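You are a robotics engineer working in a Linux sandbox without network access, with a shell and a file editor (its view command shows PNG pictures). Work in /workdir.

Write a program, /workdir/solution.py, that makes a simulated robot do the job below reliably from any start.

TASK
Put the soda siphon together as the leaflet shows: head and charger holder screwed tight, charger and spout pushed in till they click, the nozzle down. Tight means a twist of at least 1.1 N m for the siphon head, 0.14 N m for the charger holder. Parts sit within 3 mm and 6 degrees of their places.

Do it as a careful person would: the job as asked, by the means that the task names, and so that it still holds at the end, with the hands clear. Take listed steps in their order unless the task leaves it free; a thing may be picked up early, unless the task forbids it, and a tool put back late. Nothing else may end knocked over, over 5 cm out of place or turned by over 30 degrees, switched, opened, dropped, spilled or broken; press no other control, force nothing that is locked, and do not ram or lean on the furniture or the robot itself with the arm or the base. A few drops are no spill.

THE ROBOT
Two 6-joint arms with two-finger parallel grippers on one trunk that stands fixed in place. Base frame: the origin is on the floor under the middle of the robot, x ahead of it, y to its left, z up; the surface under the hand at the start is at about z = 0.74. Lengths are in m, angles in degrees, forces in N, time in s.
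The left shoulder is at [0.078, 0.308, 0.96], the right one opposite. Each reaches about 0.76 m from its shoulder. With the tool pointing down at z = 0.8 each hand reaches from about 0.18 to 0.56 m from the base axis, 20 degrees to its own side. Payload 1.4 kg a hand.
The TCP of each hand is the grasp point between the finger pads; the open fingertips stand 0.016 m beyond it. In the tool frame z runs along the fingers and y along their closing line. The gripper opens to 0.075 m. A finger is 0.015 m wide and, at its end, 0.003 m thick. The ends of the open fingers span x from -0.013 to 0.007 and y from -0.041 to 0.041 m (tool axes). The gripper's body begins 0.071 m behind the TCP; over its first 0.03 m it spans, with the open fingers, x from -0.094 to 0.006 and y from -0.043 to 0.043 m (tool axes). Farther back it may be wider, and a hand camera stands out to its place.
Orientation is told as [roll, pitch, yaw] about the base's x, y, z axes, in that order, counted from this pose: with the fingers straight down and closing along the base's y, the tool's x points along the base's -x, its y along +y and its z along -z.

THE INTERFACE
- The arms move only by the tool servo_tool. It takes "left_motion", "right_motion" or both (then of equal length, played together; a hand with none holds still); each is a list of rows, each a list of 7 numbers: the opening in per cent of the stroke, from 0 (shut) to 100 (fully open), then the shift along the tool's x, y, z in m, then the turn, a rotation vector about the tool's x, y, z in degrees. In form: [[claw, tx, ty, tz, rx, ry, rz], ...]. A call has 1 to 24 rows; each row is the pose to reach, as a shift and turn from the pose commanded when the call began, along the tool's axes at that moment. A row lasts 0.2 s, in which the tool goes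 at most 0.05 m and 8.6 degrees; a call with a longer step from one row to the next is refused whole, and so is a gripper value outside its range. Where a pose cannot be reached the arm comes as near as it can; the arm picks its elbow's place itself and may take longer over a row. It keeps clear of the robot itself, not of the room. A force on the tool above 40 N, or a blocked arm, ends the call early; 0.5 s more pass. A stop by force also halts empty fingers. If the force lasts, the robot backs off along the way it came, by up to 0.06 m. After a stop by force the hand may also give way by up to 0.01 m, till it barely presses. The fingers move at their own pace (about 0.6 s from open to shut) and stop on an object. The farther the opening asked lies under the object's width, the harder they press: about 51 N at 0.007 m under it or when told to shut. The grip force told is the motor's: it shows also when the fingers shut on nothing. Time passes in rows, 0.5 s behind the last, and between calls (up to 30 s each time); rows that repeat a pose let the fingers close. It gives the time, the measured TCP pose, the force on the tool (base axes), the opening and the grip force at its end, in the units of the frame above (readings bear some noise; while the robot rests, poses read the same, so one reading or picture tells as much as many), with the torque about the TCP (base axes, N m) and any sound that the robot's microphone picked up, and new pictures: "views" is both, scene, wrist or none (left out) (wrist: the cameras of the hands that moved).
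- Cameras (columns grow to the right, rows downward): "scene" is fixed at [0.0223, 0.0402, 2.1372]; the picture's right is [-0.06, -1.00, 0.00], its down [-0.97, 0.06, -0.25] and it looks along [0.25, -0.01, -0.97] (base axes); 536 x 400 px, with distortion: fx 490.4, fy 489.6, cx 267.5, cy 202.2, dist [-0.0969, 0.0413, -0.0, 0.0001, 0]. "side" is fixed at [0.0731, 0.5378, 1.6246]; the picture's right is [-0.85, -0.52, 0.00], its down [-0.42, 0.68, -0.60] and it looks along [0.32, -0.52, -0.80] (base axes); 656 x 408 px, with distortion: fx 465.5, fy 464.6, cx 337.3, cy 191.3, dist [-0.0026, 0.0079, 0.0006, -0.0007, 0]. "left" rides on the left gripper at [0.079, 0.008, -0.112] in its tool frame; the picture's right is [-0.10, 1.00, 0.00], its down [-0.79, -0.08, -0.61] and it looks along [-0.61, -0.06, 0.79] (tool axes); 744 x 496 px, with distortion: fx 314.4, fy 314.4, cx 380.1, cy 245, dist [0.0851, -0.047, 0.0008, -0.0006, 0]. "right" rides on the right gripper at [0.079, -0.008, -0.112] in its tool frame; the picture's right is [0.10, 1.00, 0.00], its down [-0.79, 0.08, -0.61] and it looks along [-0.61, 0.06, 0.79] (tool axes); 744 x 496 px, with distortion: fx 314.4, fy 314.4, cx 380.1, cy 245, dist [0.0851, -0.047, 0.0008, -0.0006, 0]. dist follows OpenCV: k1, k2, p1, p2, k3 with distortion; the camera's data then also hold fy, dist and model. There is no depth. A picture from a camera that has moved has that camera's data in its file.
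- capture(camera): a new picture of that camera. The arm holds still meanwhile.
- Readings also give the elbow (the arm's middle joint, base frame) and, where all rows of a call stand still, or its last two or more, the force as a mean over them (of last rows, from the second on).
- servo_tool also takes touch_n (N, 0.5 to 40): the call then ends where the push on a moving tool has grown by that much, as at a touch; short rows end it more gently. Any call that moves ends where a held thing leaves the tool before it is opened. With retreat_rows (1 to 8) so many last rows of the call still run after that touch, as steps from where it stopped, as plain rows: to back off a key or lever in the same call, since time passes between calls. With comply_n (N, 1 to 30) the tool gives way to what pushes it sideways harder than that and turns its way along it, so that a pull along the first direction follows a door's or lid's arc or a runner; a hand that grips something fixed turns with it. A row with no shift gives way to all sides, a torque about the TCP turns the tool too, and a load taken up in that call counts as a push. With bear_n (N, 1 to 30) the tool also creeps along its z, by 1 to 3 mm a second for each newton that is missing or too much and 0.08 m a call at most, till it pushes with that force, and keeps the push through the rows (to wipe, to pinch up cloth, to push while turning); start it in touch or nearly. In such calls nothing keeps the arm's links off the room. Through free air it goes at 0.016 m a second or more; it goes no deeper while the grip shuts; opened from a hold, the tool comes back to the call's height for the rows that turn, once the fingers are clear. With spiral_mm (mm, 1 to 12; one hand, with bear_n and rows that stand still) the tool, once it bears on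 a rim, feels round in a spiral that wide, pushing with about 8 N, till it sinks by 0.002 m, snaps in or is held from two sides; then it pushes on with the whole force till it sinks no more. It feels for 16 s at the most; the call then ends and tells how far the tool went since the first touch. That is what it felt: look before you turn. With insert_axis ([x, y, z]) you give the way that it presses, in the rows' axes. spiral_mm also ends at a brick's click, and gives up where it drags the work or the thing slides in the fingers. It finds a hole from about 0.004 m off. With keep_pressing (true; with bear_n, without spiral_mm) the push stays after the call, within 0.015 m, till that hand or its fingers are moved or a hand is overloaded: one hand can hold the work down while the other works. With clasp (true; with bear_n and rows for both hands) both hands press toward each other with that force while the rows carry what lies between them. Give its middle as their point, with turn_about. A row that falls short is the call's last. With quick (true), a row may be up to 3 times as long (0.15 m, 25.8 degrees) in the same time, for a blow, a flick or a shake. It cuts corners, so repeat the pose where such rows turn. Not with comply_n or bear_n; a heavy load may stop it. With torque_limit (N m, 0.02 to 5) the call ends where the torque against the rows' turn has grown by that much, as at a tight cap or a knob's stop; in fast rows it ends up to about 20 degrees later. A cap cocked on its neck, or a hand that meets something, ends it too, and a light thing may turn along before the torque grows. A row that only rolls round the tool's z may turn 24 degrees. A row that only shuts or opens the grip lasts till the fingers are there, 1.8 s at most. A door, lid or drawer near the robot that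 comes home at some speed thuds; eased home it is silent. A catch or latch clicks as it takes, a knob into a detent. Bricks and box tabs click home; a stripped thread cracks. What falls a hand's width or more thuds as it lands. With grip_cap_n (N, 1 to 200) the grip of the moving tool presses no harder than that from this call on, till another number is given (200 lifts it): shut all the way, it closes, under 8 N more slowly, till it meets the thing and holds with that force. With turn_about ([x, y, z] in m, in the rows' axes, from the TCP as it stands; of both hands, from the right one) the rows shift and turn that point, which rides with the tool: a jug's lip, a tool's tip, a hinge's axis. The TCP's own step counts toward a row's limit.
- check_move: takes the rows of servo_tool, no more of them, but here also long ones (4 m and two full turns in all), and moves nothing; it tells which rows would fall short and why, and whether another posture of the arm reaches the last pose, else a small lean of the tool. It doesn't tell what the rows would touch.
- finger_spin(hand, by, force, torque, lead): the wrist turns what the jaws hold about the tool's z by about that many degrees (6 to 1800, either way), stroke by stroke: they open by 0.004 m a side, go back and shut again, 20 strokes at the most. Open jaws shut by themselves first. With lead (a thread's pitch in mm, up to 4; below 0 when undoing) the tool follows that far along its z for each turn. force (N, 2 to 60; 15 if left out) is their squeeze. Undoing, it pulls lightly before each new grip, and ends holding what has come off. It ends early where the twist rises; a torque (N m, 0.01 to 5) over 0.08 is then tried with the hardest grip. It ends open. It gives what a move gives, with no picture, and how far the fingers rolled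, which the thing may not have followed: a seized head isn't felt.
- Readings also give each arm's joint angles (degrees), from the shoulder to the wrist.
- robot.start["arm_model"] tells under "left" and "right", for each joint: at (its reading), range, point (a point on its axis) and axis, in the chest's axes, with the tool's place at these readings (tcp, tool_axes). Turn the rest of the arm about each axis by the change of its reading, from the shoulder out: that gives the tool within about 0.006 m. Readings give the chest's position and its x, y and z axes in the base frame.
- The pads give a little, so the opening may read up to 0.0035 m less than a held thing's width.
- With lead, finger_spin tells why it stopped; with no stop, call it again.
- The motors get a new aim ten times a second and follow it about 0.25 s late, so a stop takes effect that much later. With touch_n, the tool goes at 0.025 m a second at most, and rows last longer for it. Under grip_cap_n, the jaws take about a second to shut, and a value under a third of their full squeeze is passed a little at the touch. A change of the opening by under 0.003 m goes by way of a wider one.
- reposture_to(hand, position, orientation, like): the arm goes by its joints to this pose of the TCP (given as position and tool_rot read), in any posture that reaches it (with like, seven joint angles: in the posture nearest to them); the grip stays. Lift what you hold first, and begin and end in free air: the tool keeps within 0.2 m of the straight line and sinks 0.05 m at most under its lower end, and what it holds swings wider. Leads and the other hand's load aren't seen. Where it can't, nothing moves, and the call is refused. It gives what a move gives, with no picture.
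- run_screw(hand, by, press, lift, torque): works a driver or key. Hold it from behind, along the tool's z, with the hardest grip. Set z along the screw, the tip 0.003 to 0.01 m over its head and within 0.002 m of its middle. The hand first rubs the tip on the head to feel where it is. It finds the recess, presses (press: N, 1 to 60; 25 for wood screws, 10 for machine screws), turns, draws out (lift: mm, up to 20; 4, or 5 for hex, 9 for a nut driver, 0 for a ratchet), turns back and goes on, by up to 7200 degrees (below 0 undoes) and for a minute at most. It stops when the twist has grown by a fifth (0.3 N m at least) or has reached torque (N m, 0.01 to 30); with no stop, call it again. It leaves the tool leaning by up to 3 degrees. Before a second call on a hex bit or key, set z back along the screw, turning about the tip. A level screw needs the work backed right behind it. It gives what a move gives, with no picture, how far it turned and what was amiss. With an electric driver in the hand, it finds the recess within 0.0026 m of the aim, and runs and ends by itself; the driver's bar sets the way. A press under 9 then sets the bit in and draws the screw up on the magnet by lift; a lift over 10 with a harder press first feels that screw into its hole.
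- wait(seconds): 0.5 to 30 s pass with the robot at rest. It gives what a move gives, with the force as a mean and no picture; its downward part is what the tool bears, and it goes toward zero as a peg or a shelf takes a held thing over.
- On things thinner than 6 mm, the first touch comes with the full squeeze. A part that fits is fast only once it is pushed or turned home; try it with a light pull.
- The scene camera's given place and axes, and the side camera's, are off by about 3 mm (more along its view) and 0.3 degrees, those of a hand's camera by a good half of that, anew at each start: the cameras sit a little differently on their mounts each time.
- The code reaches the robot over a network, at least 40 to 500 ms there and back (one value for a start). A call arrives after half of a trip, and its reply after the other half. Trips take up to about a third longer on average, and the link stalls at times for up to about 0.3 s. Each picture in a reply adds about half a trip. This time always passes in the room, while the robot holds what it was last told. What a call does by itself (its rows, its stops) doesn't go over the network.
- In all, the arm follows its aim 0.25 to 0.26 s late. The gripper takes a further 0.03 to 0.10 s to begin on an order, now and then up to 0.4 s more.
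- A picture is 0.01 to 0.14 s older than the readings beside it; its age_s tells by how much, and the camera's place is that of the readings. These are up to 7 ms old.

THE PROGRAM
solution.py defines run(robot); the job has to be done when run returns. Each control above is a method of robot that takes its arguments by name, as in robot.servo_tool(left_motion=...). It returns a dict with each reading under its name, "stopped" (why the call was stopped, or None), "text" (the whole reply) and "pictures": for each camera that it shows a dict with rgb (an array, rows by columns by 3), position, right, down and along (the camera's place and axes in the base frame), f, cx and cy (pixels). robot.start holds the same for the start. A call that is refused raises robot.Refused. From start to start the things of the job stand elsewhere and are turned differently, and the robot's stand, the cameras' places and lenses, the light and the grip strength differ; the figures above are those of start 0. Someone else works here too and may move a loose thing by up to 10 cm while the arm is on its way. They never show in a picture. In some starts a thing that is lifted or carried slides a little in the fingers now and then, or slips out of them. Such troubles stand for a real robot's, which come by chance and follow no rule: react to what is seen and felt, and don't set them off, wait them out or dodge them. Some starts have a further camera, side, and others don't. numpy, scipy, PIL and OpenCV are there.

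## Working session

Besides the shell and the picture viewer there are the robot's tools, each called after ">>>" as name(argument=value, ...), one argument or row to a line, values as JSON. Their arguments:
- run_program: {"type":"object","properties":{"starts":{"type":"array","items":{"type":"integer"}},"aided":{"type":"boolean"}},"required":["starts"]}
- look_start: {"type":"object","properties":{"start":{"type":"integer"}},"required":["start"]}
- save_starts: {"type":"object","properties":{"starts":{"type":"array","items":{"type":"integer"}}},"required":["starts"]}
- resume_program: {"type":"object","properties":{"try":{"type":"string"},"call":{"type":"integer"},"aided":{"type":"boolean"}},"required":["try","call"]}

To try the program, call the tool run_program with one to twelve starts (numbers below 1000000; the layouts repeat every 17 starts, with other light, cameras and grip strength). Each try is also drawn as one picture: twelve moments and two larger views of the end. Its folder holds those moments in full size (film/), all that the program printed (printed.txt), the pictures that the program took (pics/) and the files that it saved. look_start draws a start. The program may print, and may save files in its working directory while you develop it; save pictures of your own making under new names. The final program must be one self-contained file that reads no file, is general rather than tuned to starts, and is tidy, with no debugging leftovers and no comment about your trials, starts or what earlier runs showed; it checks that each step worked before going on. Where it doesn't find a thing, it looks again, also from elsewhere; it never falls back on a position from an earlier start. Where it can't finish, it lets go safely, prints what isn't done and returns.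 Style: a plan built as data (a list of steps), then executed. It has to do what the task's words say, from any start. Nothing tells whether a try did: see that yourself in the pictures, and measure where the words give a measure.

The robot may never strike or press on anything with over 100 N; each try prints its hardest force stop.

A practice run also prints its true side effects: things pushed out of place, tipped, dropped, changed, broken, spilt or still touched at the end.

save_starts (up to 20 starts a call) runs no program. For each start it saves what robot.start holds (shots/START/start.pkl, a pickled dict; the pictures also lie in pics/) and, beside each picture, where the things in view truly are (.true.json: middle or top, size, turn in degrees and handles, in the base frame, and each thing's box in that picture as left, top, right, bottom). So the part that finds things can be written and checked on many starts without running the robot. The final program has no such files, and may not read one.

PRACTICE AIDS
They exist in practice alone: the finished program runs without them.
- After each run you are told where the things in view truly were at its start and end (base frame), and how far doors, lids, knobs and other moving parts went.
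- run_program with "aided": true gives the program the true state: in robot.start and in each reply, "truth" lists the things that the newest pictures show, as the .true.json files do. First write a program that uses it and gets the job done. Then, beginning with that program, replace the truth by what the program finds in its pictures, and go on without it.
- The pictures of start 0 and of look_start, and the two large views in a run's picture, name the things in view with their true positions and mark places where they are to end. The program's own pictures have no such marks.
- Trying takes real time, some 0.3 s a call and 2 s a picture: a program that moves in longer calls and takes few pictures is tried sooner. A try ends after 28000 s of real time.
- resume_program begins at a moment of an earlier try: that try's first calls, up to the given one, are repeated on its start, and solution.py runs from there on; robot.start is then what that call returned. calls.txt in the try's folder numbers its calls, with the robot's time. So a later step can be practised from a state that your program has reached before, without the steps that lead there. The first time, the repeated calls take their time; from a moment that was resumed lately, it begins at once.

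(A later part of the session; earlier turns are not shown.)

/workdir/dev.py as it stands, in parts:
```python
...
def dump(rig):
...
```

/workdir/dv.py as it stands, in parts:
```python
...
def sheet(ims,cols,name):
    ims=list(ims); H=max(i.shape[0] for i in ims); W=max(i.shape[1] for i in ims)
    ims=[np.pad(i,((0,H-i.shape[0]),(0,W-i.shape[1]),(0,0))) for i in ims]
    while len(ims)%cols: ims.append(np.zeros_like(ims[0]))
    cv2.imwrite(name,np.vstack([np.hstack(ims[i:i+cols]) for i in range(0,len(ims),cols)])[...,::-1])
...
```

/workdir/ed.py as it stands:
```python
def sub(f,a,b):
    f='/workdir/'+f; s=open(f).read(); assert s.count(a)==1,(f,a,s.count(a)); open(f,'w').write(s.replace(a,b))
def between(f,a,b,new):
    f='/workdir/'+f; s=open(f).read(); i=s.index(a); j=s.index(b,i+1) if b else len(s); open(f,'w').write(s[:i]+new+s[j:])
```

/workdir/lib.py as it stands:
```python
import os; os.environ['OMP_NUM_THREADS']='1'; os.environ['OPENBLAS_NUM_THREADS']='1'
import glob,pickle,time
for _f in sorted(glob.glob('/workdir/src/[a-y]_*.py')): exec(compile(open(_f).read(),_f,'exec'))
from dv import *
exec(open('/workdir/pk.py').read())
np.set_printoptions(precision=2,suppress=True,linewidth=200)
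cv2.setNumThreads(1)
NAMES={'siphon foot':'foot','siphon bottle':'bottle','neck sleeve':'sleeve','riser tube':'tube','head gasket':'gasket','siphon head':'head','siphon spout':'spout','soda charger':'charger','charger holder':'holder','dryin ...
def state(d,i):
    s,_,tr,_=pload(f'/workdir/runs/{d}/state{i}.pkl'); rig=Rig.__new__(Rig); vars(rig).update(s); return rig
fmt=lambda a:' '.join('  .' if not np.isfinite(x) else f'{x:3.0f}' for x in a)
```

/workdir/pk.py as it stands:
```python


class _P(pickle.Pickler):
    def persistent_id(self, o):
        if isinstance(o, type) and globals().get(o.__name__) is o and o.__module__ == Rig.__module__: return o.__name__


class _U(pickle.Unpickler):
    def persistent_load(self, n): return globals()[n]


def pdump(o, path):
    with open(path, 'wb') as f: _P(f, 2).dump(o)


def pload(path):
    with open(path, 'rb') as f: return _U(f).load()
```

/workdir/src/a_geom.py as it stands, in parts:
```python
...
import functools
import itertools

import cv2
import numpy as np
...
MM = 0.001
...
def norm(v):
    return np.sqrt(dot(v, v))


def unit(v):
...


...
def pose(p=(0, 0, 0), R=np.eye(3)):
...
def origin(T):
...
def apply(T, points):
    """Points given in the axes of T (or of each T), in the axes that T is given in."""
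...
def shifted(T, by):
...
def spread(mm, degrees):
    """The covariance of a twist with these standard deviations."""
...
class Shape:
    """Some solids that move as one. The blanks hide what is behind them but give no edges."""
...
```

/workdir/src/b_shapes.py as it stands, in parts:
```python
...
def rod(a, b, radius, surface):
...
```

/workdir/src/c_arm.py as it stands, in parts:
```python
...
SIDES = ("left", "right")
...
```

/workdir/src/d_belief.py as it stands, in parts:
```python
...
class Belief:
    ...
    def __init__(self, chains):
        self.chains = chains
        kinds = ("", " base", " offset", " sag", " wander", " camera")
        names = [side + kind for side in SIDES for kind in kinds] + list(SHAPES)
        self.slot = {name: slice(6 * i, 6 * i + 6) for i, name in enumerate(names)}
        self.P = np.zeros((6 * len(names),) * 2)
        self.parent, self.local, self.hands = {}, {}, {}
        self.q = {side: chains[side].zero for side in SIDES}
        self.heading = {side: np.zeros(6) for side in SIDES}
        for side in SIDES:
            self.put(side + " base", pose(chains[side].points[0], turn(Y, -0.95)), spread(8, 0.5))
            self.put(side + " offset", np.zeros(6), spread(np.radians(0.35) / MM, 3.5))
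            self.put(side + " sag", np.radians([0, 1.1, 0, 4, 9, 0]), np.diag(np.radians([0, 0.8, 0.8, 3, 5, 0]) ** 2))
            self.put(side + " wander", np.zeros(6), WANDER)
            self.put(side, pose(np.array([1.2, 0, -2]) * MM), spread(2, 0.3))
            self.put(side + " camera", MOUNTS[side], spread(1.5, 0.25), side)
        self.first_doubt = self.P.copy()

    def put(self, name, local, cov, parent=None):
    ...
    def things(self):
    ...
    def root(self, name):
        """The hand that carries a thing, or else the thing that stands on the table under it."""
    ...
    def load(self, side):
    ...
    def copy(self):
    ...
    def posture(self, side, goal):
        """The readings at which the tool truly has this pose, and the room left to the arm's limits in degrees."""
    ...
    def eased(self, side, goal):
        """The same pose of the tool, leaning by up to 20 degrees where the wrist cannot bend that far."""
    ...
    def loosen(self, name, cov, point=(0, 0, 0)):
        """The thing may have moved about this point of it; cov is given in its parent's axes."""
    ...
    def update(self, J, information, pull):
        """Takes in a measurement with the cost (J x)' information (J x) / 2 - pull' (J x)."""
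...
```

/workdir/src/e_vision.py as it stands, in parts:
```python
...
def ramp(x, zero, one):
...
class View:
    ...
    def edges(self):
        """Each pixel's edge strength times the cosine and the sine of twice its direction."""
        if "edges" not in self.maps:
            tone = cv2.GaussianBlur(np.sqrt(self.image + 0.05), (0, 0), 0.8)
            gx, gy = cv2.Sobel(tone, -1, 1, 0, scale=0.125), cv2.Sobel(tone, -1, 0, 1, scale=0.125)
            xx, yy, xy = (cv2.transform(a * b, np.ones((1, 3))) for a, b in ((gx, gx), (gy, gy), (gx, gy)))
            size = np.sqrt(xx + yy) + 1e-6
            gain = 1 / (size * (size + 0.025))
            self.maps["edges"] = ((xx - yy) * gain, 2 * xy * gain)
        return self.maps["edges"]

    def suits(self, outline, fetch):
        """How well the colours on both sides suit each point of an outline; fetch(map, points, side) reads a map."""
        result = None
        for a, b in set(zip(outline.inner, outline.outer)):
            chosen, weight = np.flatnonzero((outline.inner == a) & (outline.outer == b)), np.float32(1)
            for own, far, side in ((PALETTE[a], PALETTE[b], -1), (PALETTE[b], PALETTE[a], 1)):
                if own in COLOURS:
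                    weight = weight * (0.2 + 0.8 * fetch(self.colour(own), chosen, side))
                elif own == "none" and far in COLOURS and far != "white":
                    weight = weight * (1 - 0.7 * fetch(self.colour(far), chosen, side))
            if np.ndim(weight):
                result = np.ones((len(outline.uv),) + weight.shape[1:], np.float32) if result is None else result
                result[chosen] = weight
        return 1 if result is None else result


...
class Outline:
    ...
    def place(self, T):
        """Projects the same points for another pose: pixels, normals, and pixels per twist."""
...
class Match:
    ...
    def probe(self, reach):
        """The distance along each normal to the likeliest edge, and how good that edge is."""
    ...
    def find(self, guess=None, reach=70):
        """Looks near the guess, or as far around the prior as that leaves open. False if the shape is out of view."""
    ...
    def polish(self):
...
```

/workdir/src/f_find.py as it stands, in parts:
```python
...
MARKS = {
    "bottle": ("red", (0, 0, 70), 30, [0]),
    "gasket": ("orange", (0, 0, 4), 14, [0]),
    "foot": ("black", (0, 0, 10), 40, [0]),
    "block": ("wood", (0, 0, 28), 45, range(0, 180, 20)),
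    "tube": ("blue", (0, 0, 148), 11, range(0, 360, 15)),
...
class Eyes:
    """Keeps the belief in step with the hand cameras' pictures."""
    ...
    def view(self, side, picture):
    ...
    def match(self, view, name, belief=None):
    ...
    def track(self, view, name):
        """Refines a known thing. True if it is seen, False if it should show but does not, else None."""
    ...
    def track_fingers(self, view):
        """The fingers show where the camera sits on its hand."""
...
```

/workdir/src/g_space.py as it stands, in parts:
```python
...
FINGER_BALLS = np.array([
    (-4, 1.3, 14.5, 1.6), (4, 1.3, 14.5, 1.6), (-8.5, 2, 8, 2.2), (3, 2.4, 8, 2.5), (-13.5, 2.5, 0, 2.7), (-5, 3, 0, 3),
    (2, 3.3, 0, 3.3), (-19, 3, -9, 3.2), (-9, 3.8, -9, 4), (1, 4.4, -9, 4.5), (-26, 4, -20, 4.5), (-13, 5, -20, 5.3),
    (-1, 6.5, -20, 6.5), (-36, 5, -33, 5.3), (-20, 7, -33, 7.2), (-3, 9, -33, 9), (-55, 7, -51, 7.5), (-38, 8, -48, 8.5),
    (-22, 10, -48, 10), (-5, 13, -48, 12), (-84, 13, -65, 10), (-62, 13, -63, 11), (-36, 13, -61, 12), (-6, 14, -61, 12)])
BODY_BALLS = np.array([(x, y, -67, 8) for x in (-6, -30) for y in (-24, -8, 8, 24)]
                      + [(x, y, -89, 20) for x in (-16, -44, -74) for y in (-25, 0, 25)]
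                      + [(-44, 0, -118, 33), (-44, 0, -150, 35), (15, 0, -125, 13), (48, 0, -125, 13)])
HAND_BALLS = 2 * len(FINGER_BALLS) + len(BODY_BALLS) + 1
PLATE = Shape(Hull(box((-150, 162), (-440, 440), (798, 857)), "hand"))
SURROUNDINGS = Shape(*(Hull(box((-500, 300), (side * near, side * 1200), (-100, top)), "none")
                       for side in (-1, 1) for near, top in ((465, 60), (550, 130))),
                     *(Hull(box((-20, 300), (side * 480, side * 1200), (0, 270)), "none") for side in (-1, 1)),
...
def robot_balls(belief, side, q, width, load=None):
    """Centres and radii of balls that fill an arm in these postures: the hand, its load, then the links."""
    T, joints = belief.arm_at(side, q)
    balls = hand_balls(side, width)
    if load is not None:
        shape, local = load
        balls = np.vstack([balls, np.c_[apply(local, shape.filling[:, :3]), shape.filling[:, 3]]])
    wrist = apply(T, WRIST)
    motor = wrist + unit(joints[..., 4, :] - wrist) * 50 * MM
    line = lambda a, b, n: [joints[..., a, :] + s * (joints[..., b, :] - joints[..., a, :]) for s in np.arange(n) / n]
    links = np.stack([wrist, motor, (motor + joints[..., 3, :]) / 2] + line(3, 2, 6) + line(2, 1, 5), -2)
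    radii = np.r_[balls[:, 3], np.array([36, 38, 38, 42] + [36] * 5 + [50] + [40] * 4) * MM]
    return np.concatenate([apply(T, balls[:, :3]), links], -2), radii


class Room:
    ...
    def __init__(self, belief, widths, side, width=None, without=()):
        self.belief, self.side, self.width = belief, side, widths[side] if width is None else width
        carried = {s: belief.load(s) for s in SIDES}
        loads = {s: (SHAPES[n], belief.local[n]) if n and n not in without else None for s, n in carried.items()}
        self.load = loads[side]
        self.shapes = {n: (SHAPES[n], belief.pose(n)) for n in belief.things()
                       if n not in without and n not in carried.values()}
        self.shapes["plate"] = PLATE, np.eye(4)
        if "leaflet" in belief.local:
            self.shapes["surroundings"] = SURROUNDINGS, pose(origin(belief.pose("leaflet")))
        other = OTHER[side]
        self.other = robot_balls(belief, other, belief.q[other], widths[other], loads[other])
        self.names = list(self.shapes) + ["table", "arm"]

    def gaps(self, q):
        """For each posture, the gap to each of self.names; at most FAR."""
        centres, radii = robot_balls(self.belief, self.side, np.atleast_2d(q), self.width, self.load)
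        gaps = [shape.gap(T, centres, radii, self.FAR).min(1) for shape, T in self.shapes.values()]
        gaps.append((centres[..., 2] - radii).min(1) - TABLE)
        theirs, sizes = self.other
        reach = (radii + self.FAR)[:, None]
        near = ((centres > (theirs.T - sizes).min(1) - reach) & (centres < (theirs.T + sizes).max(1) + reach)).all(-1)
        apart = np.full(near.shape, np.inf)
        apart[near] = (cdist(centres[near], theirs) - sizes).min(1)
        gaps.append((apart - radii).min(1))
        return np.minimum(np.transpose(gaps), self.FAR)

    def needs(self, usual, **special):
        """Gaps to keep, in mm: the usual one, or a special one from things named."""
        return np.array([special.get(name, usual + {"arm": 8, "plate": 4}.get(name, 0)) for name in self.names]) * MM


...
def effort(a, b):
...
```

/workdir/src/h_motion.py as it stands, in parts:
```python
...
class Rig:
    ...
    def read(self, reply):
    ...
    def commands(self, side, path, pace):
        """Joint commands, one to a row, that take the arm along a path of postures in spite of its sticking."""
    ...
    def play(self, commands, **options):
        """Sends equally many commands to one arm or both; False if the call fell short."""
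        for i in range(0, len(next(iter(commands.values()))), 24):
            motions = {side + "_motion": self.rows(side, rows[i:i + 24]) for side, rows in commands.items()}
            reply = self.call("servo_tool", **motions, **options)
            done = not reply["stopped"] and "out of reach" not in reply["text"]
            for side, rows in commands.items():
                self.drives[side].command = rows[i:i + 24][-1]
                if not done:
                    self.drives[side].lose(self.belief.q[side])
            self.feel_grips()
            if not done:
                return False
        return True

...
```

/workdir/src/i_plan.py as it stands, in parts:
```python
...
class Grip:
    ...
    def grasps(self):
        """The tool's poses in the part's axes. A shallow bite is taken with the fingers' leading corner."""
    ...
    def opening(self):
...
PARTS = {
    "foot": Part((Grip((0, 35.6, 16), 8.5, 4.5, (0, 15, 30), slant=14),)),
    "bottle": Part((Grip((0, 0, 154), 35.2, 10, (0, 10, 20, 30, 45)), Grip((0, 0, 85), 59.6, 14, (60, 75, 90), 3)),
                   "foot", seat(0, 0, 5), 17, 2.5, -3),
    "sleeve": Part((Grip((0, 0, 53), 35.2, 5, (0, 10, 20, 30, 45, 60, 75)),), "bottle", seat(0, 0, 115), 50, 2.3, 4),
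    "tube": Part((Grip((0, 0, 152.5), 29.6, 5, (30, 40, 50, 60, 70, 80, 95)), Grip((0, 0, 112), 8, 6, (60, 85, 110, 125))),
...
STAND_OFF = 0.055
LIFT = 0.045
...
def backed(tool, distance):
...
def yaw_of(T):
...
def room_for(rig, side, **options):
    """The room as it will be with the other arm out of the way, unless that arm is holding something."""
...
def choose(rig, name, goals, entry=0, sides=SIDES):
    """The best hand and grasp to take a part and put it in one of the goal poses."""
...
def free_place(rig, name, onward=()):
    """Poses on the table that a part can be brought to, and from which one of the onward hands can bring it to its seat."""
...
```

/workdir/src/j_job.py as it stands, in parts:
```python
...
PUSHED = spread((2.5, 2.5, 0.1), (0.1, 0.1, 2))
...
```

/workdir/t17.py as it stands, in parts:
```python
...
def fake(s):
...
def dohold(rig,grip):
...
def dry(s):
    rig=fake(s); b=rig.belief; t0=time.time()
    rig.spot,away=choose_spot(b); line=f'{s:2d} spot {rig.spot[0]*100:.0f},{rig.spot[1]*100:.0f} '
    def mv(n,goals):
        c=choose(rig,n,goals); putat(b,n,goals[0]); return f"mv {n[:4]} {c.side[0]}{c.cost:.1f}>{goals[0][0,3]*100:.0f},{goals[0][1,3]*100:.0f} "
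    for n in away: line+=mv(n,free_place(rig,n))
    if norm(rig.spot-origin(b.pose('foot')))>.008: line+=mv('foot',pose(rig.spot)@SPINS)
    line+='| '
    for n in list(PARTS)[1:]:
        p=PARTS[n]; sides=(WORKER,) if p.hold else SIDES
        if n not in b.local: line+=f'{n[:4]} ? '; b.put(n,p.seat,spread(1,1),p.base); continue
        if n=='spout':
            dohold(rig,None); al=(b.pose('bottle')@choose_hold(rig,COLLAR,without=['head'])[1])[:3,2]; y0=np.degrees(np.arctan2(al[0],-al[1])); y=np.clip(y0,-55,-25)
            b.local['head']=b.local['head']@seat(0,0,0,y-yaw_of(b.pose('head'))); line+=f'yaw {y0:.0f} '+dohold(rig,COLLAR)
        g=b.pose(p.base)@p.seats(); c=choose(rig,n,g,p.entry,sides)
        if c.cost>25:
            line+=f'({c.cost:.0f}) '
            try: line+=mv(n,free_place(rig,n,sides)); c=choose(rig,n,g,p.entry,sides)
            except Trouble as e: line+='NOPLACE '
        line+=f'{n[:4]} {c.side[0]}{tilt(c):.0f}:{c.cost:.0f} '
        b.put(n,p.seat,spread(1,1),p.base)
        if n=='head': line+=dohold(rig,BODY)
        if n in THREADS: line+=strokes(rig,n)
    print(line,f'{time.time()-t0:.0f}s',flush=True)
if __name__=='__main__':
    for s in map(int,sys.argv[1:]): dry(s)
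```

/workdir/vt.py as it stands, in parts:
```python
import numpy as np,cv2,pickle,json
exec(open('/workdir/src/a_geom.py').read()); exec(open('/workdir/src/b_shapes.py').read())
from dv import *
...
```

```bash
cd /workdir && cat > /tmp/e1.py <<'E'
from ed import *
sub('src/a_geom.py','import itertools\n','import itertools\nimport re\n')
sub('src/d_belief.py','self.parent, self.local, self.hands = {}, {}, {}','self.parent, self.local, self.hands, self.barred = {}, {}, {}, []')
sub('src/g_space.py','(-84, 13, -65, 10), (-62, 13, -63, 11), (-36, 13, -61, 12), (-6, 14, -61, 12)])','(-84, 13, -65, 14), (-62, 13, -63, 13), (-36, 13, -61, 12), (-6, 14, -61, 12)])')
sub('src/g_space.py','HAND_BALLS = 2 * len(FINGER_BALLS) + len(BODY_BALLS) + 1\n','LINK_RADII = np.array([40, 46, 44, 46] + [44] * 5 + [58] + [46] * 4) * MM\n')
sub('src/g_space.py','''"hand"))
SURR''','''"hand"))
MAST = Shape(rod((-50, 0, 850), (-50, 0, 1500), 42, "hand"))
SURR''')
sub('src/g_space.py','''    radii = np.r_[balls[:, 3], np.array([36, 38, 38, 42] + [36] * 5 + [50] + [40] * 4) * MM]
    return np.concatenate([apply(T, balls[:, :3]), links], -2), radii''','''    return np.concatenate([apply(T, balls[:, :3]), links], -2), np.r_[balls[:, 3], LINK_RADII]''')
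sub('src/g_space.py','''        self.shapes["plate"] = PLATE, np.eye(4)
''','''        self.shapes.update(plate=(PLATE, np.eye(4)), mast=(MAST, np.eye(4)))
''')
sub('src/g_space.py','''        self.names = list(self.shapes) + ["table", "arm"]
''','''        self.barred = np.reshape([q[side] for barred, q in belief.barred
                                  if barred == side and effort(q[other], belief.q[other]) < 10], (-1, 6))
        self.names = list(self.shapes) + ["table", "arm", "shoulder", "barred"]
''')
sub('src/g_space.py','''        centres, radii = robot_balls(self.belief, self.side, np.atleast_2d(q), self.width, self.load)
''','''        centres, radii = robot_balls(self.belief, self.side, q, self.width, self.load)
''')
sub('src/g_space.py','''        gaps.append((apart - radii).min(1))
''','''        gaps.append((apart - radii).min(1))
        hand, upper = slice(1 - len(LINK_RADII)), centres[:, -3::2]
        own = np.concatenate([upper, np.tile(self.belief.chains[self.side].points[:2], (len(q), 1, 1))], 1)
        gaps.append((norm(centres[:, None, hand] - own[:, :, None]) - radii[hand]).min((1, 2)) - 52 * MM)
        gaps.append(((effort(q[:, None], self.barred) - 4) * 3 * MM).min(1, initial=self.FAR))
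''')
sub('src/g_space.py','{"arm": 8, "plate": 4}','{"arm": 8, "plate": 8, "mast": 8}')
sub('src/h_motion.py','''            done = not reply["stopped"] and "out of reach" not in reply["text"]
            for side, rows in commands.items():
                self.drives[side].command = rows[i:i + 24][-1]
''','''            done = not reply["stopped"] and "out of reach" not in reply["text"]
            for side, rows in commands.items():
                self.drives[side].command = rows[i:i + 24][-1]
                for row in re.findall(side + r" hand out of reach\\D*(\\d+)", reply["text"]):
                    self.belief.barred.append((side, self.belief.q | {side: rows[min(i + int(row), len(rows) - 1)]}))
''')
sub('pk.py','''    with open(path, 'rb') as f: return _U(f).load()''','''    with open(path, 'rb') as f: o = _U(f).load()
    for x in o:
        b = x.get('belief') if isinstance(x, dict) else x
        if isinstance(b, Belief) and not hasattr(b, 'barred'): b.barred = []
    return o''')
E
python3 /tmp/e1.py 2>&1 || PYTHONPATH=. python3 /tmp/e1.py; grep -n "HAND_BALLS\|\.gaps(" src/*.py; python3 --version; (python3 t17.py 0 1 2 3 4 5 6 7 8 > o1.txt 2>&1 & python3 t17.py 9 10 11 12 13 14 15 16 > o2.txt 2>&1; wait); cat o1.txt o2.txt
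```

```text
src/g_space.py:114:    at_ends = room.gaps(np.array([start, goal]))
src/g_space.py:119:        usable = (room.gaps(nodes) >= needs(nodes)).all(1)
src/g_space.py:131:                if (room.gaps(line) < needs(line)).any():
src/i_plan.py:139:        gaps = room.gaps(q[chosen].reshape(-1, 6)).reshape(chosen.sum(), tools.shape[-3], -1).min(1)
Python 3.13.15
 0 spot 31,-12 mv foot r0.9>31,-12 | bott l20:1 slee r20:1 tube l-60:3 gask l20:1 head r-10:3 H0.1@-135/76 S[165, 195, 225, 75, 105, 135] yaw -36 H0.5@-126/72 spou r10:1 char r10:1 hold r20:2 S[230]  3s
 1 spot 28,4 mv foot l0.9>28,4 | bott l-0:0 slee l10:1 tube r30:1 gask l-0:0 head r20:1 H0.0@-120/76 S[145, 175, 205, 225, 85, 115] yaw -27 H0.5@-117/72 spou r10:1 char r20:1 hold r30:2 S[155]  3s
 2 spot 27,4 mv foot l0.9>27,4 | bott r-0:0 slee l10:1 tube r-70:14 gask l-0:0 head r20:1 H0.0@-120/76 S[140, 175, 205, 225, 85, 115] yaw -27 H0.5@-117/72 spou r10:1 char r20:1 hold r30:2 S[155]  3s
 3 spot 34,-10 mv foot l0.9>34,-10 | bott r-0:0 slee r-10:1 (inf) mv tube r3.0>35,10 tube r-60:3 gask l20:1 head r10:1 H1.3@-120/76 S[170, 200, 230, 80, 110, 140] yaw -33 H0.5@-123/72 spou r10:1 char r20:1 hold r-45:3 S[200]  6s
 4 spot 36,-2 | bott l10:1 slee r20:1 tube r-60:3 gask r10:1 head r20:1 H0.3@-113/76 S[175, 205, 230, 85, 115, 145] yaw -26 H0.5@-116/72 spou r10:1 char r45:7 hold r-45:5 S[145]  2s
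 5 spot 30,-3 mv head l0.0>37,20 mv foot l0.9>30,-3 | bott l20:1 slee r10:1 tube l-70:8 gask r-0:0 head l20:1 H0.2@-123/76 S[155, 185, 215, 225, 95, 125] yaw -30 H0.5@-120/72 spou r10:1 char r-20:2 hold r30:2 S[190]  7s
 6 spot 33,-0 mv foot l0.9>33,-0 | bott l-0:0 slee r10:1 tube r80:4 gask l10:1 head r20:1 H0.2@-111/76 S[155, 185, 215, 225, 95, 125] yaw -27 H0.5@-117/72 spou r10:1 char r20:1 hold r30:2 S[155]  3s
 7 spot 28,-7 mv tube l0.1>32,12 mv foot l0.9>28,-7 | bott l-0:1 slee r-0:1 tube l80:3 gask r-10:1 head r-10:5 H0.2@-123/76 S[160, 190, 220, 230, 100, 130] yaw -36 H0.5@-126/72 spou r10:1 char r10:1 hold r30:3 S[225]  5s
 8 spot 30,0 mv foot r0.9>30,0 | bott l10:1 slee r10:1 tube r80:3 gask l10:1 head r20:1 H0.2@-120/76 S[155, 185, 215, 230, 95, 125] yaw -27 H0.5@-117/72 spou r10:1 char r20:1 hold r30:2 S[160]  3s
 9 spot 35,-9 | bott l20:1 slee r10:1 (inf) mv tube l1.6>35,5 tube l80:3 gask r-0:0 head r10:1 H0.2@-127/76 S[170, 200, 225, 80, 110, 140] yaw -31 H0.5@-121/72 spou r10:1 char r20:1 hold r30:2 S[180]  6s
10 spot 29,1 mv foot l0.9>29,1 | bott l-10:1 slee l10:1 tube l80:3 gask l-0:0 head r20:1 H0.1@-120/76 S[150, 180, 210, 230, 90, 120] yaw -30 H0.5@-120/72 spou r10:1 char r20:1 hold r30:2 S[165]  3s
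11 spot 29,3 mv foot r1.6>29,3 | bott l-0:0 slee l10:1 tube r-70:3 gask l-0:0 head r20:1 H0.0@-120/76 S[150, 180, 210, 230, 90, 120] yaw -27 H0.5@-117/72 (inf) NOPLACE spou r-0:inf char r20:1 hold r30:2 S[160]  7s
12 spot 34,1 mv foot l0.9>34,1 | bott l-0:0 slee l10:1 tube r-50:13 gask l-30:2 head r20:1 H0.1@-117/76 S[155, 185, 215, 225, 95, 125] yaw -24 H0.5@-114/72 spou r-0:3 char r30:15 hold r30:2 S[145]  3s
13 spot 27,-5 | bott l-0:0 slee r10:1 tube r-60:3 gask r-0:0 head r10:1 H0.2@-121/76 S[155, 185, 215, 225, 95, 125] yaw -37 H0.5@-127/72 spou r10:1 char r-30:5 (inf) NOPLACE hold r-0:inf S[225]  6s
14 spot 33,-4 mv slee l0.0>34,15 mv foot l0.9>33,-4 | bott l10:1 slee l20:1 tube r-70:3 gask l10:1 head r20:1 H0.3@-117/76 S[160, 190, 220, 230, 100, 130] yaw -30 H0.5@-120/72 spou r10:1 char r20:1 hold r30:2 S[170]  4s
15 spot 34,-2 mv tube l1.4>30,17 mv foot l0.9>34,-2 | bott l-0:0 slee l-10:2 tube l80:3 gask l-30:2 head r-10:2 H0.3@-114/76 S[160, 190, 220, 230, 100, 130] yaw -27 H0.5@-117/72 spou r10:1 char r20:1 hold r30:6 S[160]  4s
16 spot 28,2 mv foot l0.9>28,2 | bott r-0:0 slee r10:1 tube r70:3 gask l-0:0 head r20:1 H0.0@-123/76 S[150, 180, 210, 230, 90, 120] yaw -30 H0.5@-120/72 spou r10:1 char r20:1 hold r30:2 S[175]  3s
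```

```bash
cd /workdir && cat > t30.py <<'E'
from t17 import *
rig=fake(int(sys.argv[1])); b=rig.belief; n=sys.argv[2]
print({k:(origin(b.pose(k))[:2]*100).round().tolist()+[round(float(yaw_of(b.pose(k))))] for k in b.things()})
for side in SIDES:
  for grip in PARTS[n].grips:
    T=b.pose(n); G=grip.grasps(); room=room_for(rig,side,width=grip.opening())
    for g,(t,f) in zip(G,itertools.product(grip.tilts,grip.flips)):
        tool=T@g; st=np.array([tool,b.eased(side,backed(tool,STAND_OFF)),shifted(tool,LIFT*Z)]); q,free=b.posture(side,st); gp=room.gaps(q).min(0)
        print(side[0],t,f,'free',free.round(),'q',np.degrees(q[0]).round(),{k:round(v*1000) for k,v in zip(room.names,gp) if v<0.02 and k not in(n,)} if free.min()>-10 else '')
print(np.degrees(b.chains['right'].limits).round())
E
python3 t30.py 11 spout
```

```text
{'foot': [22.0, -10.0, 108], 'bottle': [21.0, 13.0, 163], 'sleeve': [32.0, -7.0, 138], 'tube': [48.0, -3.0, -120], 'gasket': [34.0, 18.0, -55], 'head': [41.0, -36.0, 25], 'spout': [22.0, -33.0, -110], 'charger': [33.0, -37.0, 6], 'holder': [26.0, -46.0, -57], 'block': [24.0, -26.0, -110], 'leaflet': [51.0, -12.0, 0]}
l 0 0 free [-141. -131. -148.] q [ 77.  84.  11.  80.  89. -35.] 
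l 0 180 free [-68. -52. -76.] q [ 72.  84.  11.  81.  89. 144.] 
l 10 0 free [-106. -108. -113.] q [ 76.  84.  11.  73.  84. -34.] 
l 10 180 free [-34. -36. -41.] q [ 71.  84.  12.  72.  83. 142.] 
l -10 0 free [-176. -146. -181.] q [ 79.  84.  11.  87.  95. -34.] 
l -10 180 free [-103.  -62. -111.] q [ 74.  84.  11.  89.  95. 144.] 
l 20 0 free [-70. -65. -78.] q [ 74.  84.  11.  65.  78. -33.] 
l 20 180 free [-23. -21. -23.] q [ 69.  80.  22.  62.  76. 141.] 
l -20 0 free [-209. -162. -213.] q [ 81.  83.  11.  95. 101. -32.] 
l -20 180 free [-139.  -80. -146.] q [ 75.  84.  11.  97. 100. 145.] 
l 30 0 free [-34. -22. -42.] q [ 72.  84.  12.  56.  72. -32.] 
l 30 180 free [-23. -21. -23.] q [ 67.  68.  53.  36.  69. 141.] 
l -30 0 free [-240. -200. -242.] q [ 83.  85.  11. 102. 106. -29.] 
l -30 180 free [-175. -124. -181.] q [ 77.  84.  11. 105. 106. 147.] 
l 45 0 free [16. 39. 11.] q [ 69.  69.  45.  27.  62. -31.] {'block': 0, 'arm': -6}
l 45 180 free [-27. -24. -27.] q [ 65.  64.  72.   8.  59. 145.] 
l -45 0 free [-281. -259. -281.] q [ 84.  89.  11. 113. 112. -24.] 
l -45 180 free [-225. -189. -229.] q [ 79.  84.  11. 117. 114. 153.] 
r 0 0 free [17. 25. 23.] q [-20.  -6. 158.  29.  90.  90.] {'block': 2, 'plate': -8}
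r 0 180 free [22. 29. 28.] q [ 10.  -0. 153.  28.  90. -60.] {'block': 2}
r 10 0 free [16. 13. 16.] q [ -9.  -6. 156.  32. 100. 102.] {'block': 1, 'plate': 4}
r 10 180 free [26. 34. 31.] q [ 17.   7. 149.  31.  98. -52.] {'block': 1}
r -10 0 free [17. 24. 22.] q [-30.  -2. 158.  26.  80.  80.] {'block': 1, 'plate': -13}
r -10 180 free [19. 26. 25.] q [  1.  -6. 156.  27.  81. -69.] {'block': 1, 'plate': 18}
r 20 0 free [ 5. -1.  5.] q [  2.  -2. 153.  37. 109. 113.] {'block': 1, 'plate': 9}
r 20 180 free [32. 37. 35.] q [ 23.  16. 143.  35. 104. -45.] {'block': 1}
r -20 0 free [18. 26. 23.] q [-39.   5. 157.  25.  72.  70.] {'block': 1, 'plate': -16}
r -20 180 free [17. 25. 23.] q [-10.  -8. 158.  27.  70. -79.] {'block': 1, 'plate': 4}
r 30 0 free [ -6. -13.  -6.] q [ 11.   5. 148.  44. 115. 124.] 
r 30 180 free [38. 32. 36.] q [ 27.  26. 137.  41. 109. -39.] {'block': 1}
r -30 0 free [22. 29. 25.] q [-47.  15. 153.  27.  64.  60.] {'block': 1, 'plate': -20}
r -30 180 free [17. 16. 23.] q [-21.  -6. 158.  29.  60. -91.] {'block': 1, 'plate': -1}
r 45 0 free [-23. -29. -23.] q [ 21.  19. 140.  55. 122. 141.] 
r 45 180 free [37. 23. 28.] q [ 32.  40. 127.  51. 116. -29.] {'block': -12}
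r -45 0 free [29. 36. 29.] q [-55.  32. 146.  32.  55.  46.] {'block': 0, 'plate': -26}
r -45 180 free [ 6. -8.  6.] q [ -36.    5.  155.   36.   47. -112.] {'block': 0, 'plate': -4}
[[-148.  173.]
 [ -88.  118.]
 [   2.  175.]
 [ -88.   88.]
 [   2.  178.]
 [-118.  118.]]
```

```bash
cd /workdir && python3 - <<'E'
from ed import *
sub('t17.py',"            try: line+=mv(n,free_place(rig,n,sides)); c=choose(rig,n,g,p.entry,sides)","            try: dohold(rig,None); line+=mv(n,free_place(rig,n,sides)); dohold(rig,p.hold); c=choose(rig,n,g,p.entry,sides)")
E
python3 t17.py 13
cat > t31.py <<'E'
# support of true and of false hypotheses on saved looks
from lib import *
import sys,collections
def loadv(f):
    b,w,grey,side,pic,jpg=pload(f); pic['rgb']=cv2.imdecode(jpg,1); e=Eyes(b,w,grey); return e,e.view(side,pic)
def sup(e,v,n,b=None):
    m=e.match(v,n,b)
    if not m.find() or m.outline.share<0.25: return None
    m.polish()
    return (m.support,m.outline.share,norm(m.z)) if m.support>0 else None
def study(files,seed=0):
    rng=np.random.default_rng(seed); out=[]
    for f in files:
        e,v=loadv(f); b=e.belief; e.track_fingers(v)
        for n in MARKS:
            if n not in b.local or n=='block': continue
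            r=sup(e,v,n)
            if r is None: continue
            kind='hand' if b.parent[n] in SIDES else 'table' if b.parent[n] is None else 'on'
            out.append((f,n,kind,1,*r))
            t=b.copy(); a=rng.uniform(0,7); d=rng.uniform(.03,.07)*np.array([np.cos(a),np.sin(a),0])
            if kind=='table':
                t.local[n]=shifted(t.local[n],d*1.5); t.loosen(n,PUSHED); r=sup(e,v,n,t)
                if r: out.append((f,n,kind,0,*r))
                if n in PARTS and PARTS[n].base in b.local and (b.parent[PARTS[n].base] or n=='bottle') and b.root(PARTS[n].base)=='foot':
                    t=b.copy(); t.put(n,PARTS[n].seat,spread((.7,.7,3),2),PARTS[n].base); r=sup(e,v,n,t)
                    if r: out.append((f,n,'on',0,*r))
            if kind=='hand':
                t.local[n]=shifted(t.local[n],unit(rng.normal(size=3)*[1,.2,1])*.014); r=sup(e,v,n,t)
                if r: out.append((f,n,kind,0,*r))
            e.track(v,n)
    return out
def report(out):
    g=collections.defaultdict(list)
    for f,n,k,t,s,sh,z in out: g[n,k,t].append(s)
    for n in MARKS:
        line=f'{n:8s}'
        for k in ('table','hand','on'):
            p,q=g[n,k,1],g[n,k,0]
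            line+=f' | {k[0]} '+(' '.join(f'{x*100:2.0f}' for x in np.percentile(p,[3,15,50]))+f' n{len(p):<3d}' if p else ' '*13)+(' F '+' '.join(f'{x*100:2.0f}' for x in np.percentile(q,[50,90,100])) if q else ' '*11)
        if n!='block': print(line)
FILES=sorted(glob.glob('runs/024_start9/v*.pkl'))[::3]+sorted(glob.glob('runs/024_start1/v*.pkl'))[::3]+sorted(glob.glob('runs/024_start10/v*.pkl'))[::3]
if __name__=='__main__':
    for a in sys.argv[1:]: exec(a)
    t0=time.time(); out=study(FILES); report(out); print(len(FILES),time.time()-t0)
E
python3 t31.py
```

```text
13 spot 27,-5 | bott l-0:0 slee r10:1 tube r-60:3 gask r-0:0 head r10:1 H0.2@-121/76 S[155, 185, 215, 225, 95, 125] yaw -37 H0.5@-127/72 spou r10:1 char r-30:5 (inf) NOPLACE hold r-0:inf S[225]  5s
bottle   | t 39 41 46 n4   F  3  7  8 | h 34 39 43 n13  F  8 20 32 | o 25 39 48 n69  F  2  2  2
gasket   | t 41 51 60 n22  F  1  1  2 | h 17 19 31 n8   F  3 21 25 | o 18 19 20 n4   F  4  4  4
foot     | t 55 60 68 n70  F  1  5 23 | h 53 54 55 n2   F 28 30 31 | o                         
tube     | t 40 55 61 n22  F  2 22 28 | h 28 32 47 n16  F 14 44 52 | o 60 60 60 n1             
sleeve   | t 51 54 65 n15  F  2  5  5 | h 35 41 51 n10  F  7 13 37 | o 13 22 39 n25  F 10 11 11
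holder   | t 35 49 71 n39  F  1  3 24 | h 13 14 16 n13  F  8 11 25 | o               F 12 15 15
charger  | t 30 50 60 n43  F  1  3  4 | h 27 27 29 n3   F  3  4  5 | o 33 34 47 n30  F  4  5  9
head     | t 39 41 45 n40  F  4  8 11 | h 39 40 41 n9   F  7 13 16 | o 34 37 40 n51  F  7 11 13
spout    | t 29 35 43 n39  F  1  5  5 | h  3  6 31 n12  F  6 15 17 | o 16 25 27 n22  F 13 14 14
142 70.3400456905365
```

```bash
cd /workdir && cat > t32.py <<'E'
from t31 import *
import inspect,textwrap
src=open('src/e_vision.py').read()
def variant(*subs):
    s=src
    for a,c in subs: assert s.count(a)>=1,a; s=s.replace(a,c)
    import lib; exec(s,vars(lib))
V={'B':[('1 - 0.7 * fetch','1 - 0.25 * fetch')],
   'C':[('1 - 0.7 * fetch','1 - 0.25 * fetch'),('size + 0.025','size + 0.012')],
   'D':[('1 - 0.7 * fetch','1 - 0.25 * fetch'),('size + 0.025','size + 0.012'),('0.2 + 0.8 * fetch','0.35 + 0.65 * fetch')]}
for k in sys.argv[1:]:
    variant(*V[k]); print(k); report(study(FILES))
E
(python3 t32.py B > o1.txt 2>&1 & python3 t32.py C > o2.txt 2>&1; wait); cat o1.txt o2.txt; python3 t30.py 13 holder | head -1
```

```text
B
bottle   | t 39 41 46 n4   F  4  7  8 | h 34 39 43 n13  F  9 20 31 | o 25 39 48 n69  F  3  3  3
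gasket   | t 42 51 60 n22  F  1  1  2 | h 17 19 31 n8   F  4 21 26 | o 19 19 20 n4   F  4  4  4
foot     | t 61 66 71 n70  F  2  7 26 | h 62 62 63 n2   F 31 34 35 | o                         
tube     | t 41 55 62 n22  F  2 19 28 | h 28 32 48 n16  F 14 44 51 | o 60 60 60 n1             
sleeve   | t 52 55 66 n15  F  2  5  5 | h 36 44 53 n10  F  7 13 36 | o 13 22 41 n25  F 11 12 13
holder   | t 50 55 72 n39  F  1  9 26 | h 22 23 23 n13  F 11 19 27 | o               F 12 15 15
charger  | t 30 50 62 n43  F  1  3  7 | h 27 27 29 n3   F  5  7  8 | o 33 34 47 n30  F  4  6  8
head     | t 40 42 47 n40  F  4  8 11 | h 39 39 41 n9   F  7 12 19 | o 34 37 40 n51  F  7 10 13
spout    | t 33 35 43 n39  F  1  5  9 | h  8 14 31 n12  F  9 15 17 | o 32 46 49 n22  F 12 13 14
C
bottle   | t 44 46 50 n4   F  5  8  9 | h 39 44 47 n13  F 11 24 37 | o 28 43 52 n69  F  4  4  4
gasket   | t 46 57 66 n22  F  1  2  2 | h 18 20 33 n8   F  5 23 30 | o 20 21 23 n4   F  5  5  5
foot     | t 65 72 77 n70  F  2  8 30 | h 69 69 70 n2   F 37 40 41 | o                         
tube     | t 46 62 70 n22  F  2 21 32 | h 30 35 51 n16  F 16 48 56 | o 65 65 65 n1             
sleeve   | t 59 62 72 n15  F  3  6  6 | h 38 47 58 n10  F  9 16 39 | o 16 26 45 n25  F 12 14 14
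holder   | t 54 59 75 n39  F  2 11 27 | h 25 25 27 n13  F 13 22 31 | o               F 13 16 17
charger  | t 34 55 68 n43  F  1  4 10 | h 31 31 33 n3   F  7  9 10 | o 37 39 51 n30  F  5  7  9
head     | t 44 47 51 n40  F  6  9 13 | h 42 43 44 n9   F  9 15 22 | o 38 42 45 n51  F  9 13 15
spout    | t 36 38 46 n39  F  2  6 10 | h 12 18 35 n12  F 12 17 21 | o 38 52 56 n22  F 15 21 22
{'foot': [27.0, -5.0, -178], 'bottle': [33.0, 10.0, -17], 'sleeve': [25.0, 9.0, 16], 'tube': [41.0, 8.0, -83], 'gasket': [43.0, -11.0, 165], 'head': [43.0, -38.0, -160], 'spout': [33.0, -30.0, -63], 'charger': [20.0, -30.0, -37], 'holder': [18.0, -24.0, -86], 'block': [30.0, -24.0, -63], 'leaflet': [50.0, -6.0, 0]}
```

```bash
cd /workdir && python3 - <<'E'
from ed import *
sub('src/g_space.py','{"arm": 8, "plate": 8, "mast": 8}','{"arm": 8, "mast": 8}')
sub('src/e_vision.py','1 - 0.7 * fetch','1 - 0.3 * fetch')
sub('src/e_vision.py','size + 0.025','size + 0.014')
E
python3 t17.py 13 11
cat > t33.py <<'E'
from t31 import *
def tile(f,n,S=300):
    e,v=loadv(f); e.track_fingers(v); m=e.match(v,n); m.find(); m.polish()
    m.outline.place(m.pose()); gap,good=m.probe(1.5); g=good*ramp(np.abs(gap),1.6,.6); uv=m.outline.uv
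    c=(uv.min(0)+uv.max(0))/2; h=max(np.ptp(uv,axis=0))/2+10; k=S/2/h
    im=(255*np.clip(v.image*.6,0,1)**.5).astype(np.uint8); im=cv2.warpAffine(im,np.array([[k,0,S/2-k*c[0]],[0,k,S/2-k*c[1]]]),(S,S),flags=cv2.INTER_CUBIC); raw=im.copy()
    for u,x in zip((uv-c)*k+S/2,g): cv2.circle(im,tuple(np.round(u).astype(int).tolist()),1,(int(255*(1-min(1,2*x))),int(255*min(1,2*x)),0),-1)
    cv2.putText(im,f'{f[-11:-4]} {n} {m.support:.2f} sh{m.outline.share:.1f}',(3,12),0,.42,(255,255,0)); return np.vstack([raw,im])
if __name__=='__main__':
    out=study(FILES); pickle.dump(out,open('/tmp/out.pkl','wb')); ims=[]
    for n,k,i in (('holder','hand',3),('spout','hand',0),('spout','hand',3),('gasket','hand',0),('sleeve','on',1),('bottle','on',1)):
        c=sorted([o for o in out if o[1:4]==(n,k,1)],key=lambda o:o[4]); ims.append(tile(c[i][0],n,260))
    sheet(ims,6,'v/a.png')
E
python3 t33.py
```

```text
13 spot 27,-5 | bott l-0:0 slee r10:1 tube r-60:3 gask r-0:0 head r10:1 H0.2@-121/76 S[155, 185, 215, 225, 95, 125] yaw -37 H0.5@-127/72 spou r10:1 char r-20:3 hold r-30:9 S[225]  3s
11 spot 29,3 mv foot r0.9>29,3 | bott l-0:0 slee l10:1 tube r-70:3 gask l-0:0 head r20:1 H0.0@-120/76 S[150, 180, 210, 230, 90, 120] yaw -27 H0.5@-117/72 (inf) NOPLACE spou r-0:inf char r20:1 hold r30:2 S[160]  7s
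```

View /workdir/v/a.png

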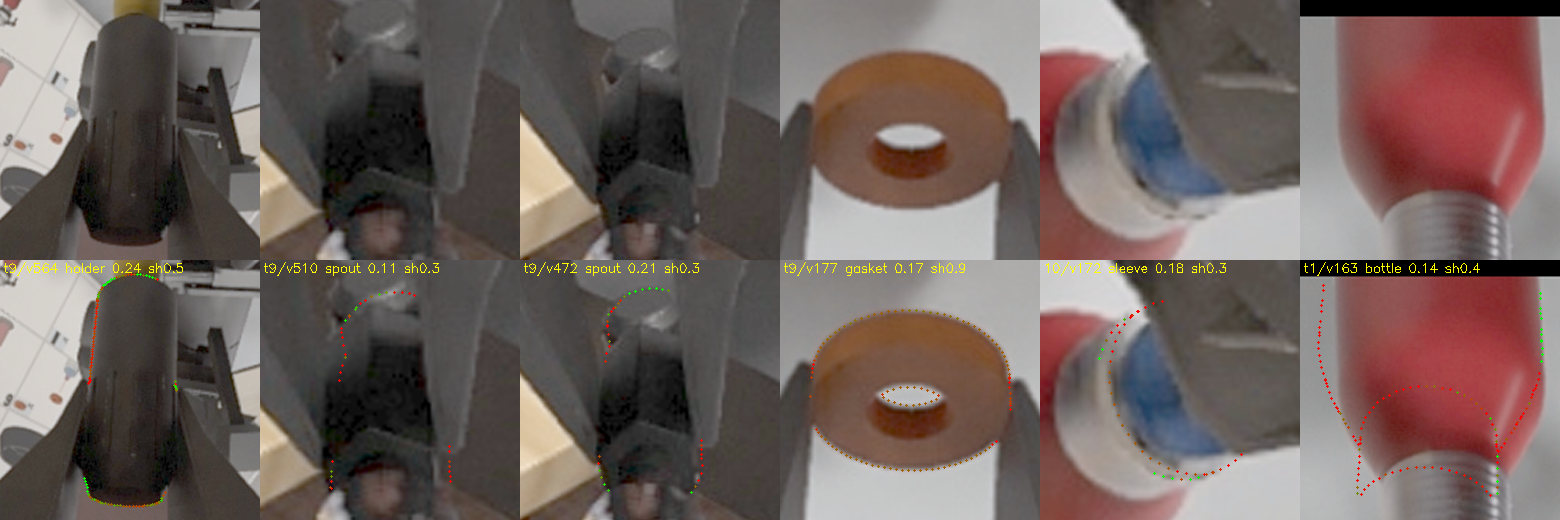

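```bash
cd /workdir && cat > t34.py <<'E'
from t33 import *
sheet([tile(f'runs/024_start{a}.pkl',n,480) for a,n in (x.split(':') for x in sys.argv[1:])],3,'v/a.png')
E
python3 t34.py 9/v564:holder 9/v472:spout 9/v440:spout 2>&1 | tail -3; grep "LOOK\|in hand" runs/024_start9/log.txt | awk '/#4[0-9][0-9] /,/#457/' | cut -c1-200 | head -40
```

```text
                          ~~~~~^^^
  File "<string>", line 17, in pload
FileNotFoundError: [Errno 2] No such file or directory: 'runs/024_start9/v440.pkl'
 #402 LOOK l =None left+0.37/1 bloc+0.60/1 hold+0.65/1 char+0.62/1 head+0.40/1
 #404 LOOK r spout=True righ+0.56/1 foot+0.56/1 bloc+0.73/1 hold+0.42/1 char+0.67/0 spou+0.46/0
 #406 LOOK r spout=True righ+0.42/1 bloc+0.74/1 hold+0.42/1 char+0.70/0 spou+0.34/1
 #410 LOOK r spout=True righ+0.45/1 foot+0.51/1 bloc+0.71/1 hold+0.42/1 char+0.70/0 spou+0.42/0
     spout in hand [-16.8  -0.   14.2] ax [ -9.6   0.7 -56.5] to seat [ -95.4 -185.  -115. ] 1.7deg sd [1.2 1.5 1.5] ERR [ 2.9 -1.3 -1.1] tilt 2/89
 #413 LOOK r spout=True righ+0.41/1 bott+0.54/0 foot+0.59/1 bloc+0.70/1 spou+0.40/1
     spout in hand [-16.8   0.4  14.6] ax [ -9.4   2.7 -56.5] to seat [-27.6  -0.1   2.5] 2.5deg sd [2.2 1.3 1.1] ERR [ 0.7 -1.5 -0.2] tilt 3/90
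 #419 LOOK r spout=True righ+0.39/1 bott+0.52/1 foot+0.62/0 bloc+0.72/1 spou+0.37/0
     spout in hand [-16.9   0.4  14.7] ax [ -9.2   2.7 -56.5] to seat [-16.4  -0.9   1.1] 0.1deg sd [1.8 1.1 1. ] ERR [ 0.9 -2.9 -0.6] tilt 1/90
 #420 LOOK l =None left+0.35/1 bloc+0.61/0 hold+0.77/1 char+0.63/1 head+0.42/1 spou?0.10/0
     spout in hand [-16.9   0.4  14.7] ax [ -9.2   2.7 -56.5] to seat [-16.4  -1.1   1. ] 0.1deg sd [0.7 1.  1. ] ERR [ 0.9 -3.  -0.7] tilt 1/90
 #425 LOOK r spout=True righ+0.42/1 bott+0.50/1 foot+0.61/0 bloc+0.71/1 head+0.41/2 spou+0.37/0
     spout in hand [-17.1   0.5  14.9] ax [ -9.1   2.7 -56.5] to seat [-12.3   0.9   1.6] 1.0deg sd [0.4 0.8 0.7] ERR [ 0.9 -1.2 -0.4] tilt 1/90
 #426 LOOK l =None left+0.36/1 bloc+0.60/0 hold+0.74/0 char+0.63/0 head+0.39/1 spou?0.07/1
     spout in hand [-17.1   0.5  14.9] ax [ -9.1   2.7 -56.5] to seat [-12.4   1.    1.6] 0.9deg sd [0.4 0.8 0.7] ERR [ 0.9 -1.3 -0.4] tilt 1/90
 #431 LOOK r spout=True righ+0.42/1 bott+0.49/2 foot+0.61/1 bloc+0.71/2 head+0.43/1 spou+0.39/0
     spout in hand [-17.1   0.5  14.9] ax [ -9.    2.7 -56.5] to seat [-11.8   0.5   0.8] 0.9deg sd [0.3 0.7 0.6] ERR [ 0.7 -1.1 -1.1] tilt 1/90
 #432 LOOK l =None left+0.35/1 bloc+0.59/0 hold+0.70/0 char+0.63/0 head+0.39/1 spou?0.09/0
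     spout in hand [-17.1   0.5  14.9] ax [ -9.    2.7 -56.5] to seat [-11.9   0.4   0.8] 0.9deg sd [0.4 0.7 0.6] ERR [ 0.7 -1.3 -1.1] tilt 1/90
 #437 LOOK r spout=True righ+0.41/1 bott+0.49/1 foot+0.57/1 bloc+0.70/1 spou+0.37/0
     spout in hand [-17.1   0.5  14.8] ax [ -9.    2.7 -56.5] to seat [-18.4   0.3  -0.8] 0.5deg sd [0.4 0.7 0.6] ERR [ 0.6 -1.6 -0.4] tilt 1/89
 #438 LOOK l =None left+0.33/1 bloc+0.59/0 hold+0.73/0 char+0.64/0 head+0.39/1 spou?0.10/0
     spout in hand [-17.1   0.5  14.8] ax [ -9.    2.7 -56.5] to seat [-18.5   0.2  -0.8] 0.5deg sd [0.4 0.7 0.6] ERR [ 0.6 -1.8 -0.4] tilt 1/89
 #443 LOOK r spout=True righ+0.42/1 bott+0.53/1 foot+0.61/1 bloc+0.71/1 spou+0.40/0
     spout in hand [-17.1   0.5  14.9] ax [ -8.9   2.7 -56.5] to seat [-15.7  -1.4   1.6] 0.3deg sd [0.4 0.7 0.6] ERR [ 0.7 -1.6 -0. ] tilt 1/89
 #444 LOOK l =None left+0.34/1 bloc+0.60/1 hold+0.72/0 char+0.63/1 head+0.39/1 spou?0.10/1
     spout in hand [-17.1   0.5  14.9] ax [ -8.9   2.7 -56.5] to seat [-15.8  -1.6   1.6] 0.3deg sd [0.4 0.7 0.6] ERR [ 0.7 -1.8 -0. ] tilt 1/89
 #449 LOOK r spout=True righ+0.41/1 bott+0.50/2 foot+0.60/1 bloc+0.70/1 spou+0.38/0
     spout in hand [-17.2   0.5  15. ] ax [ -8.9   2.7 -56.5] to seat [-14.5   0.2   1. ] 0.3deg sd [0.4 0.7 0.6] ERR [ 1.3 -0.6 -0.8] tilt 0/90
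 #450 LOOK l =None left+0.34/1 bloc+0.59/0 hold+0.73/0 char+0.62/0 head+0.39/1 spou?0.02/0
     spout in hand [-17.2   0.5  15. ] ax [ -8.9   2.7 -56.5] to seat [-14.6   0.4   1. ] 0.3deg sd [0.4 0.7 0.6] ERR [ 1.1 -0.6 -0.8] tilt 0/90
 #455 LOOK r spout=True righ+0.41/1 bott+0.51/0 foot+0.62/0 bloc+0.70/1 spou+0.39/1
     spout in hand [-17.2   0.5  14.9] ax [ -8.9   2.7 -56.5] to seat [-17.9  -0.1  -1.1] 0.5deg sd [0.4 0.7 0.6] ERR [ 1.1 -1.5 -0.6] tilt 0/89
 #456 LOOK l =None left+0.33/1 bloc+0.59/0 hold+0.73/0 char+0.63/0 head+0.40/0 spou?0.08/1
     spout in hand [-17.2   0.5  14.9] ax [ -8.9   2.7 -56.5] to seat [-18.   -0.   -1.1] 0.6deg sd [0.4 0.7 0.6] ERR [ 1.1 -1.5 -0.7] tilt 0/89
 #459 LOOK r spout=True righ+0.42/1 bott+0.40/0 foot+0.61/0 bloc+0.71/0 spou+0.39/1
     spout in hand [-17.6   0.4  14.9] ax [ -8.    3.6 -56.6] to seat [-29.2  -0.2  -0.8] 1.3deg sd [2.2 1.  0.9] ERR [ 1.1 -1.1 -0.7] tilt 2/89
 #465 LOOK r spout=True righ+0.42/1 bott+0.49/1 foot+0.63/1 bloc+0.70/1 spou+0.41/1
     spout in hand [-17.8   0.4  15.2] ax [ -7.9   3.4 -56.7] to seat [-16.8  -0.4  -1.5] 0.4deg sd [1.8 0.9 0.9] ERR [ 1.2 -0.8 -1.2] tilt 0/88
 #466 LOOK l =None left+0.33/1 bloc+0.60/0 hold+0.69/0 char+0.63/0 head+0.40/1 spou?0.04/0
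```

```bash
cd /workdir && python3 t34.py 9/v564:holder 9/v431:spout 9/v432:spout && python3 -c "
import cv2,numpy as np
a=cv2.imread('runs/024_start9/v431.jpg');b=cv2.imread('runs/024_start9/v432.jpg')
f=lambda i:(255*(cv2.resize(i,None,fx=.52,fy=.52,interpolation=cv2.INTER_AREA)/255)**.6).astype(np.uint8)
cv2.imwrite('v/b.png',np.hstack([f(a),f(b)]))"
```

```text
(no output)
```

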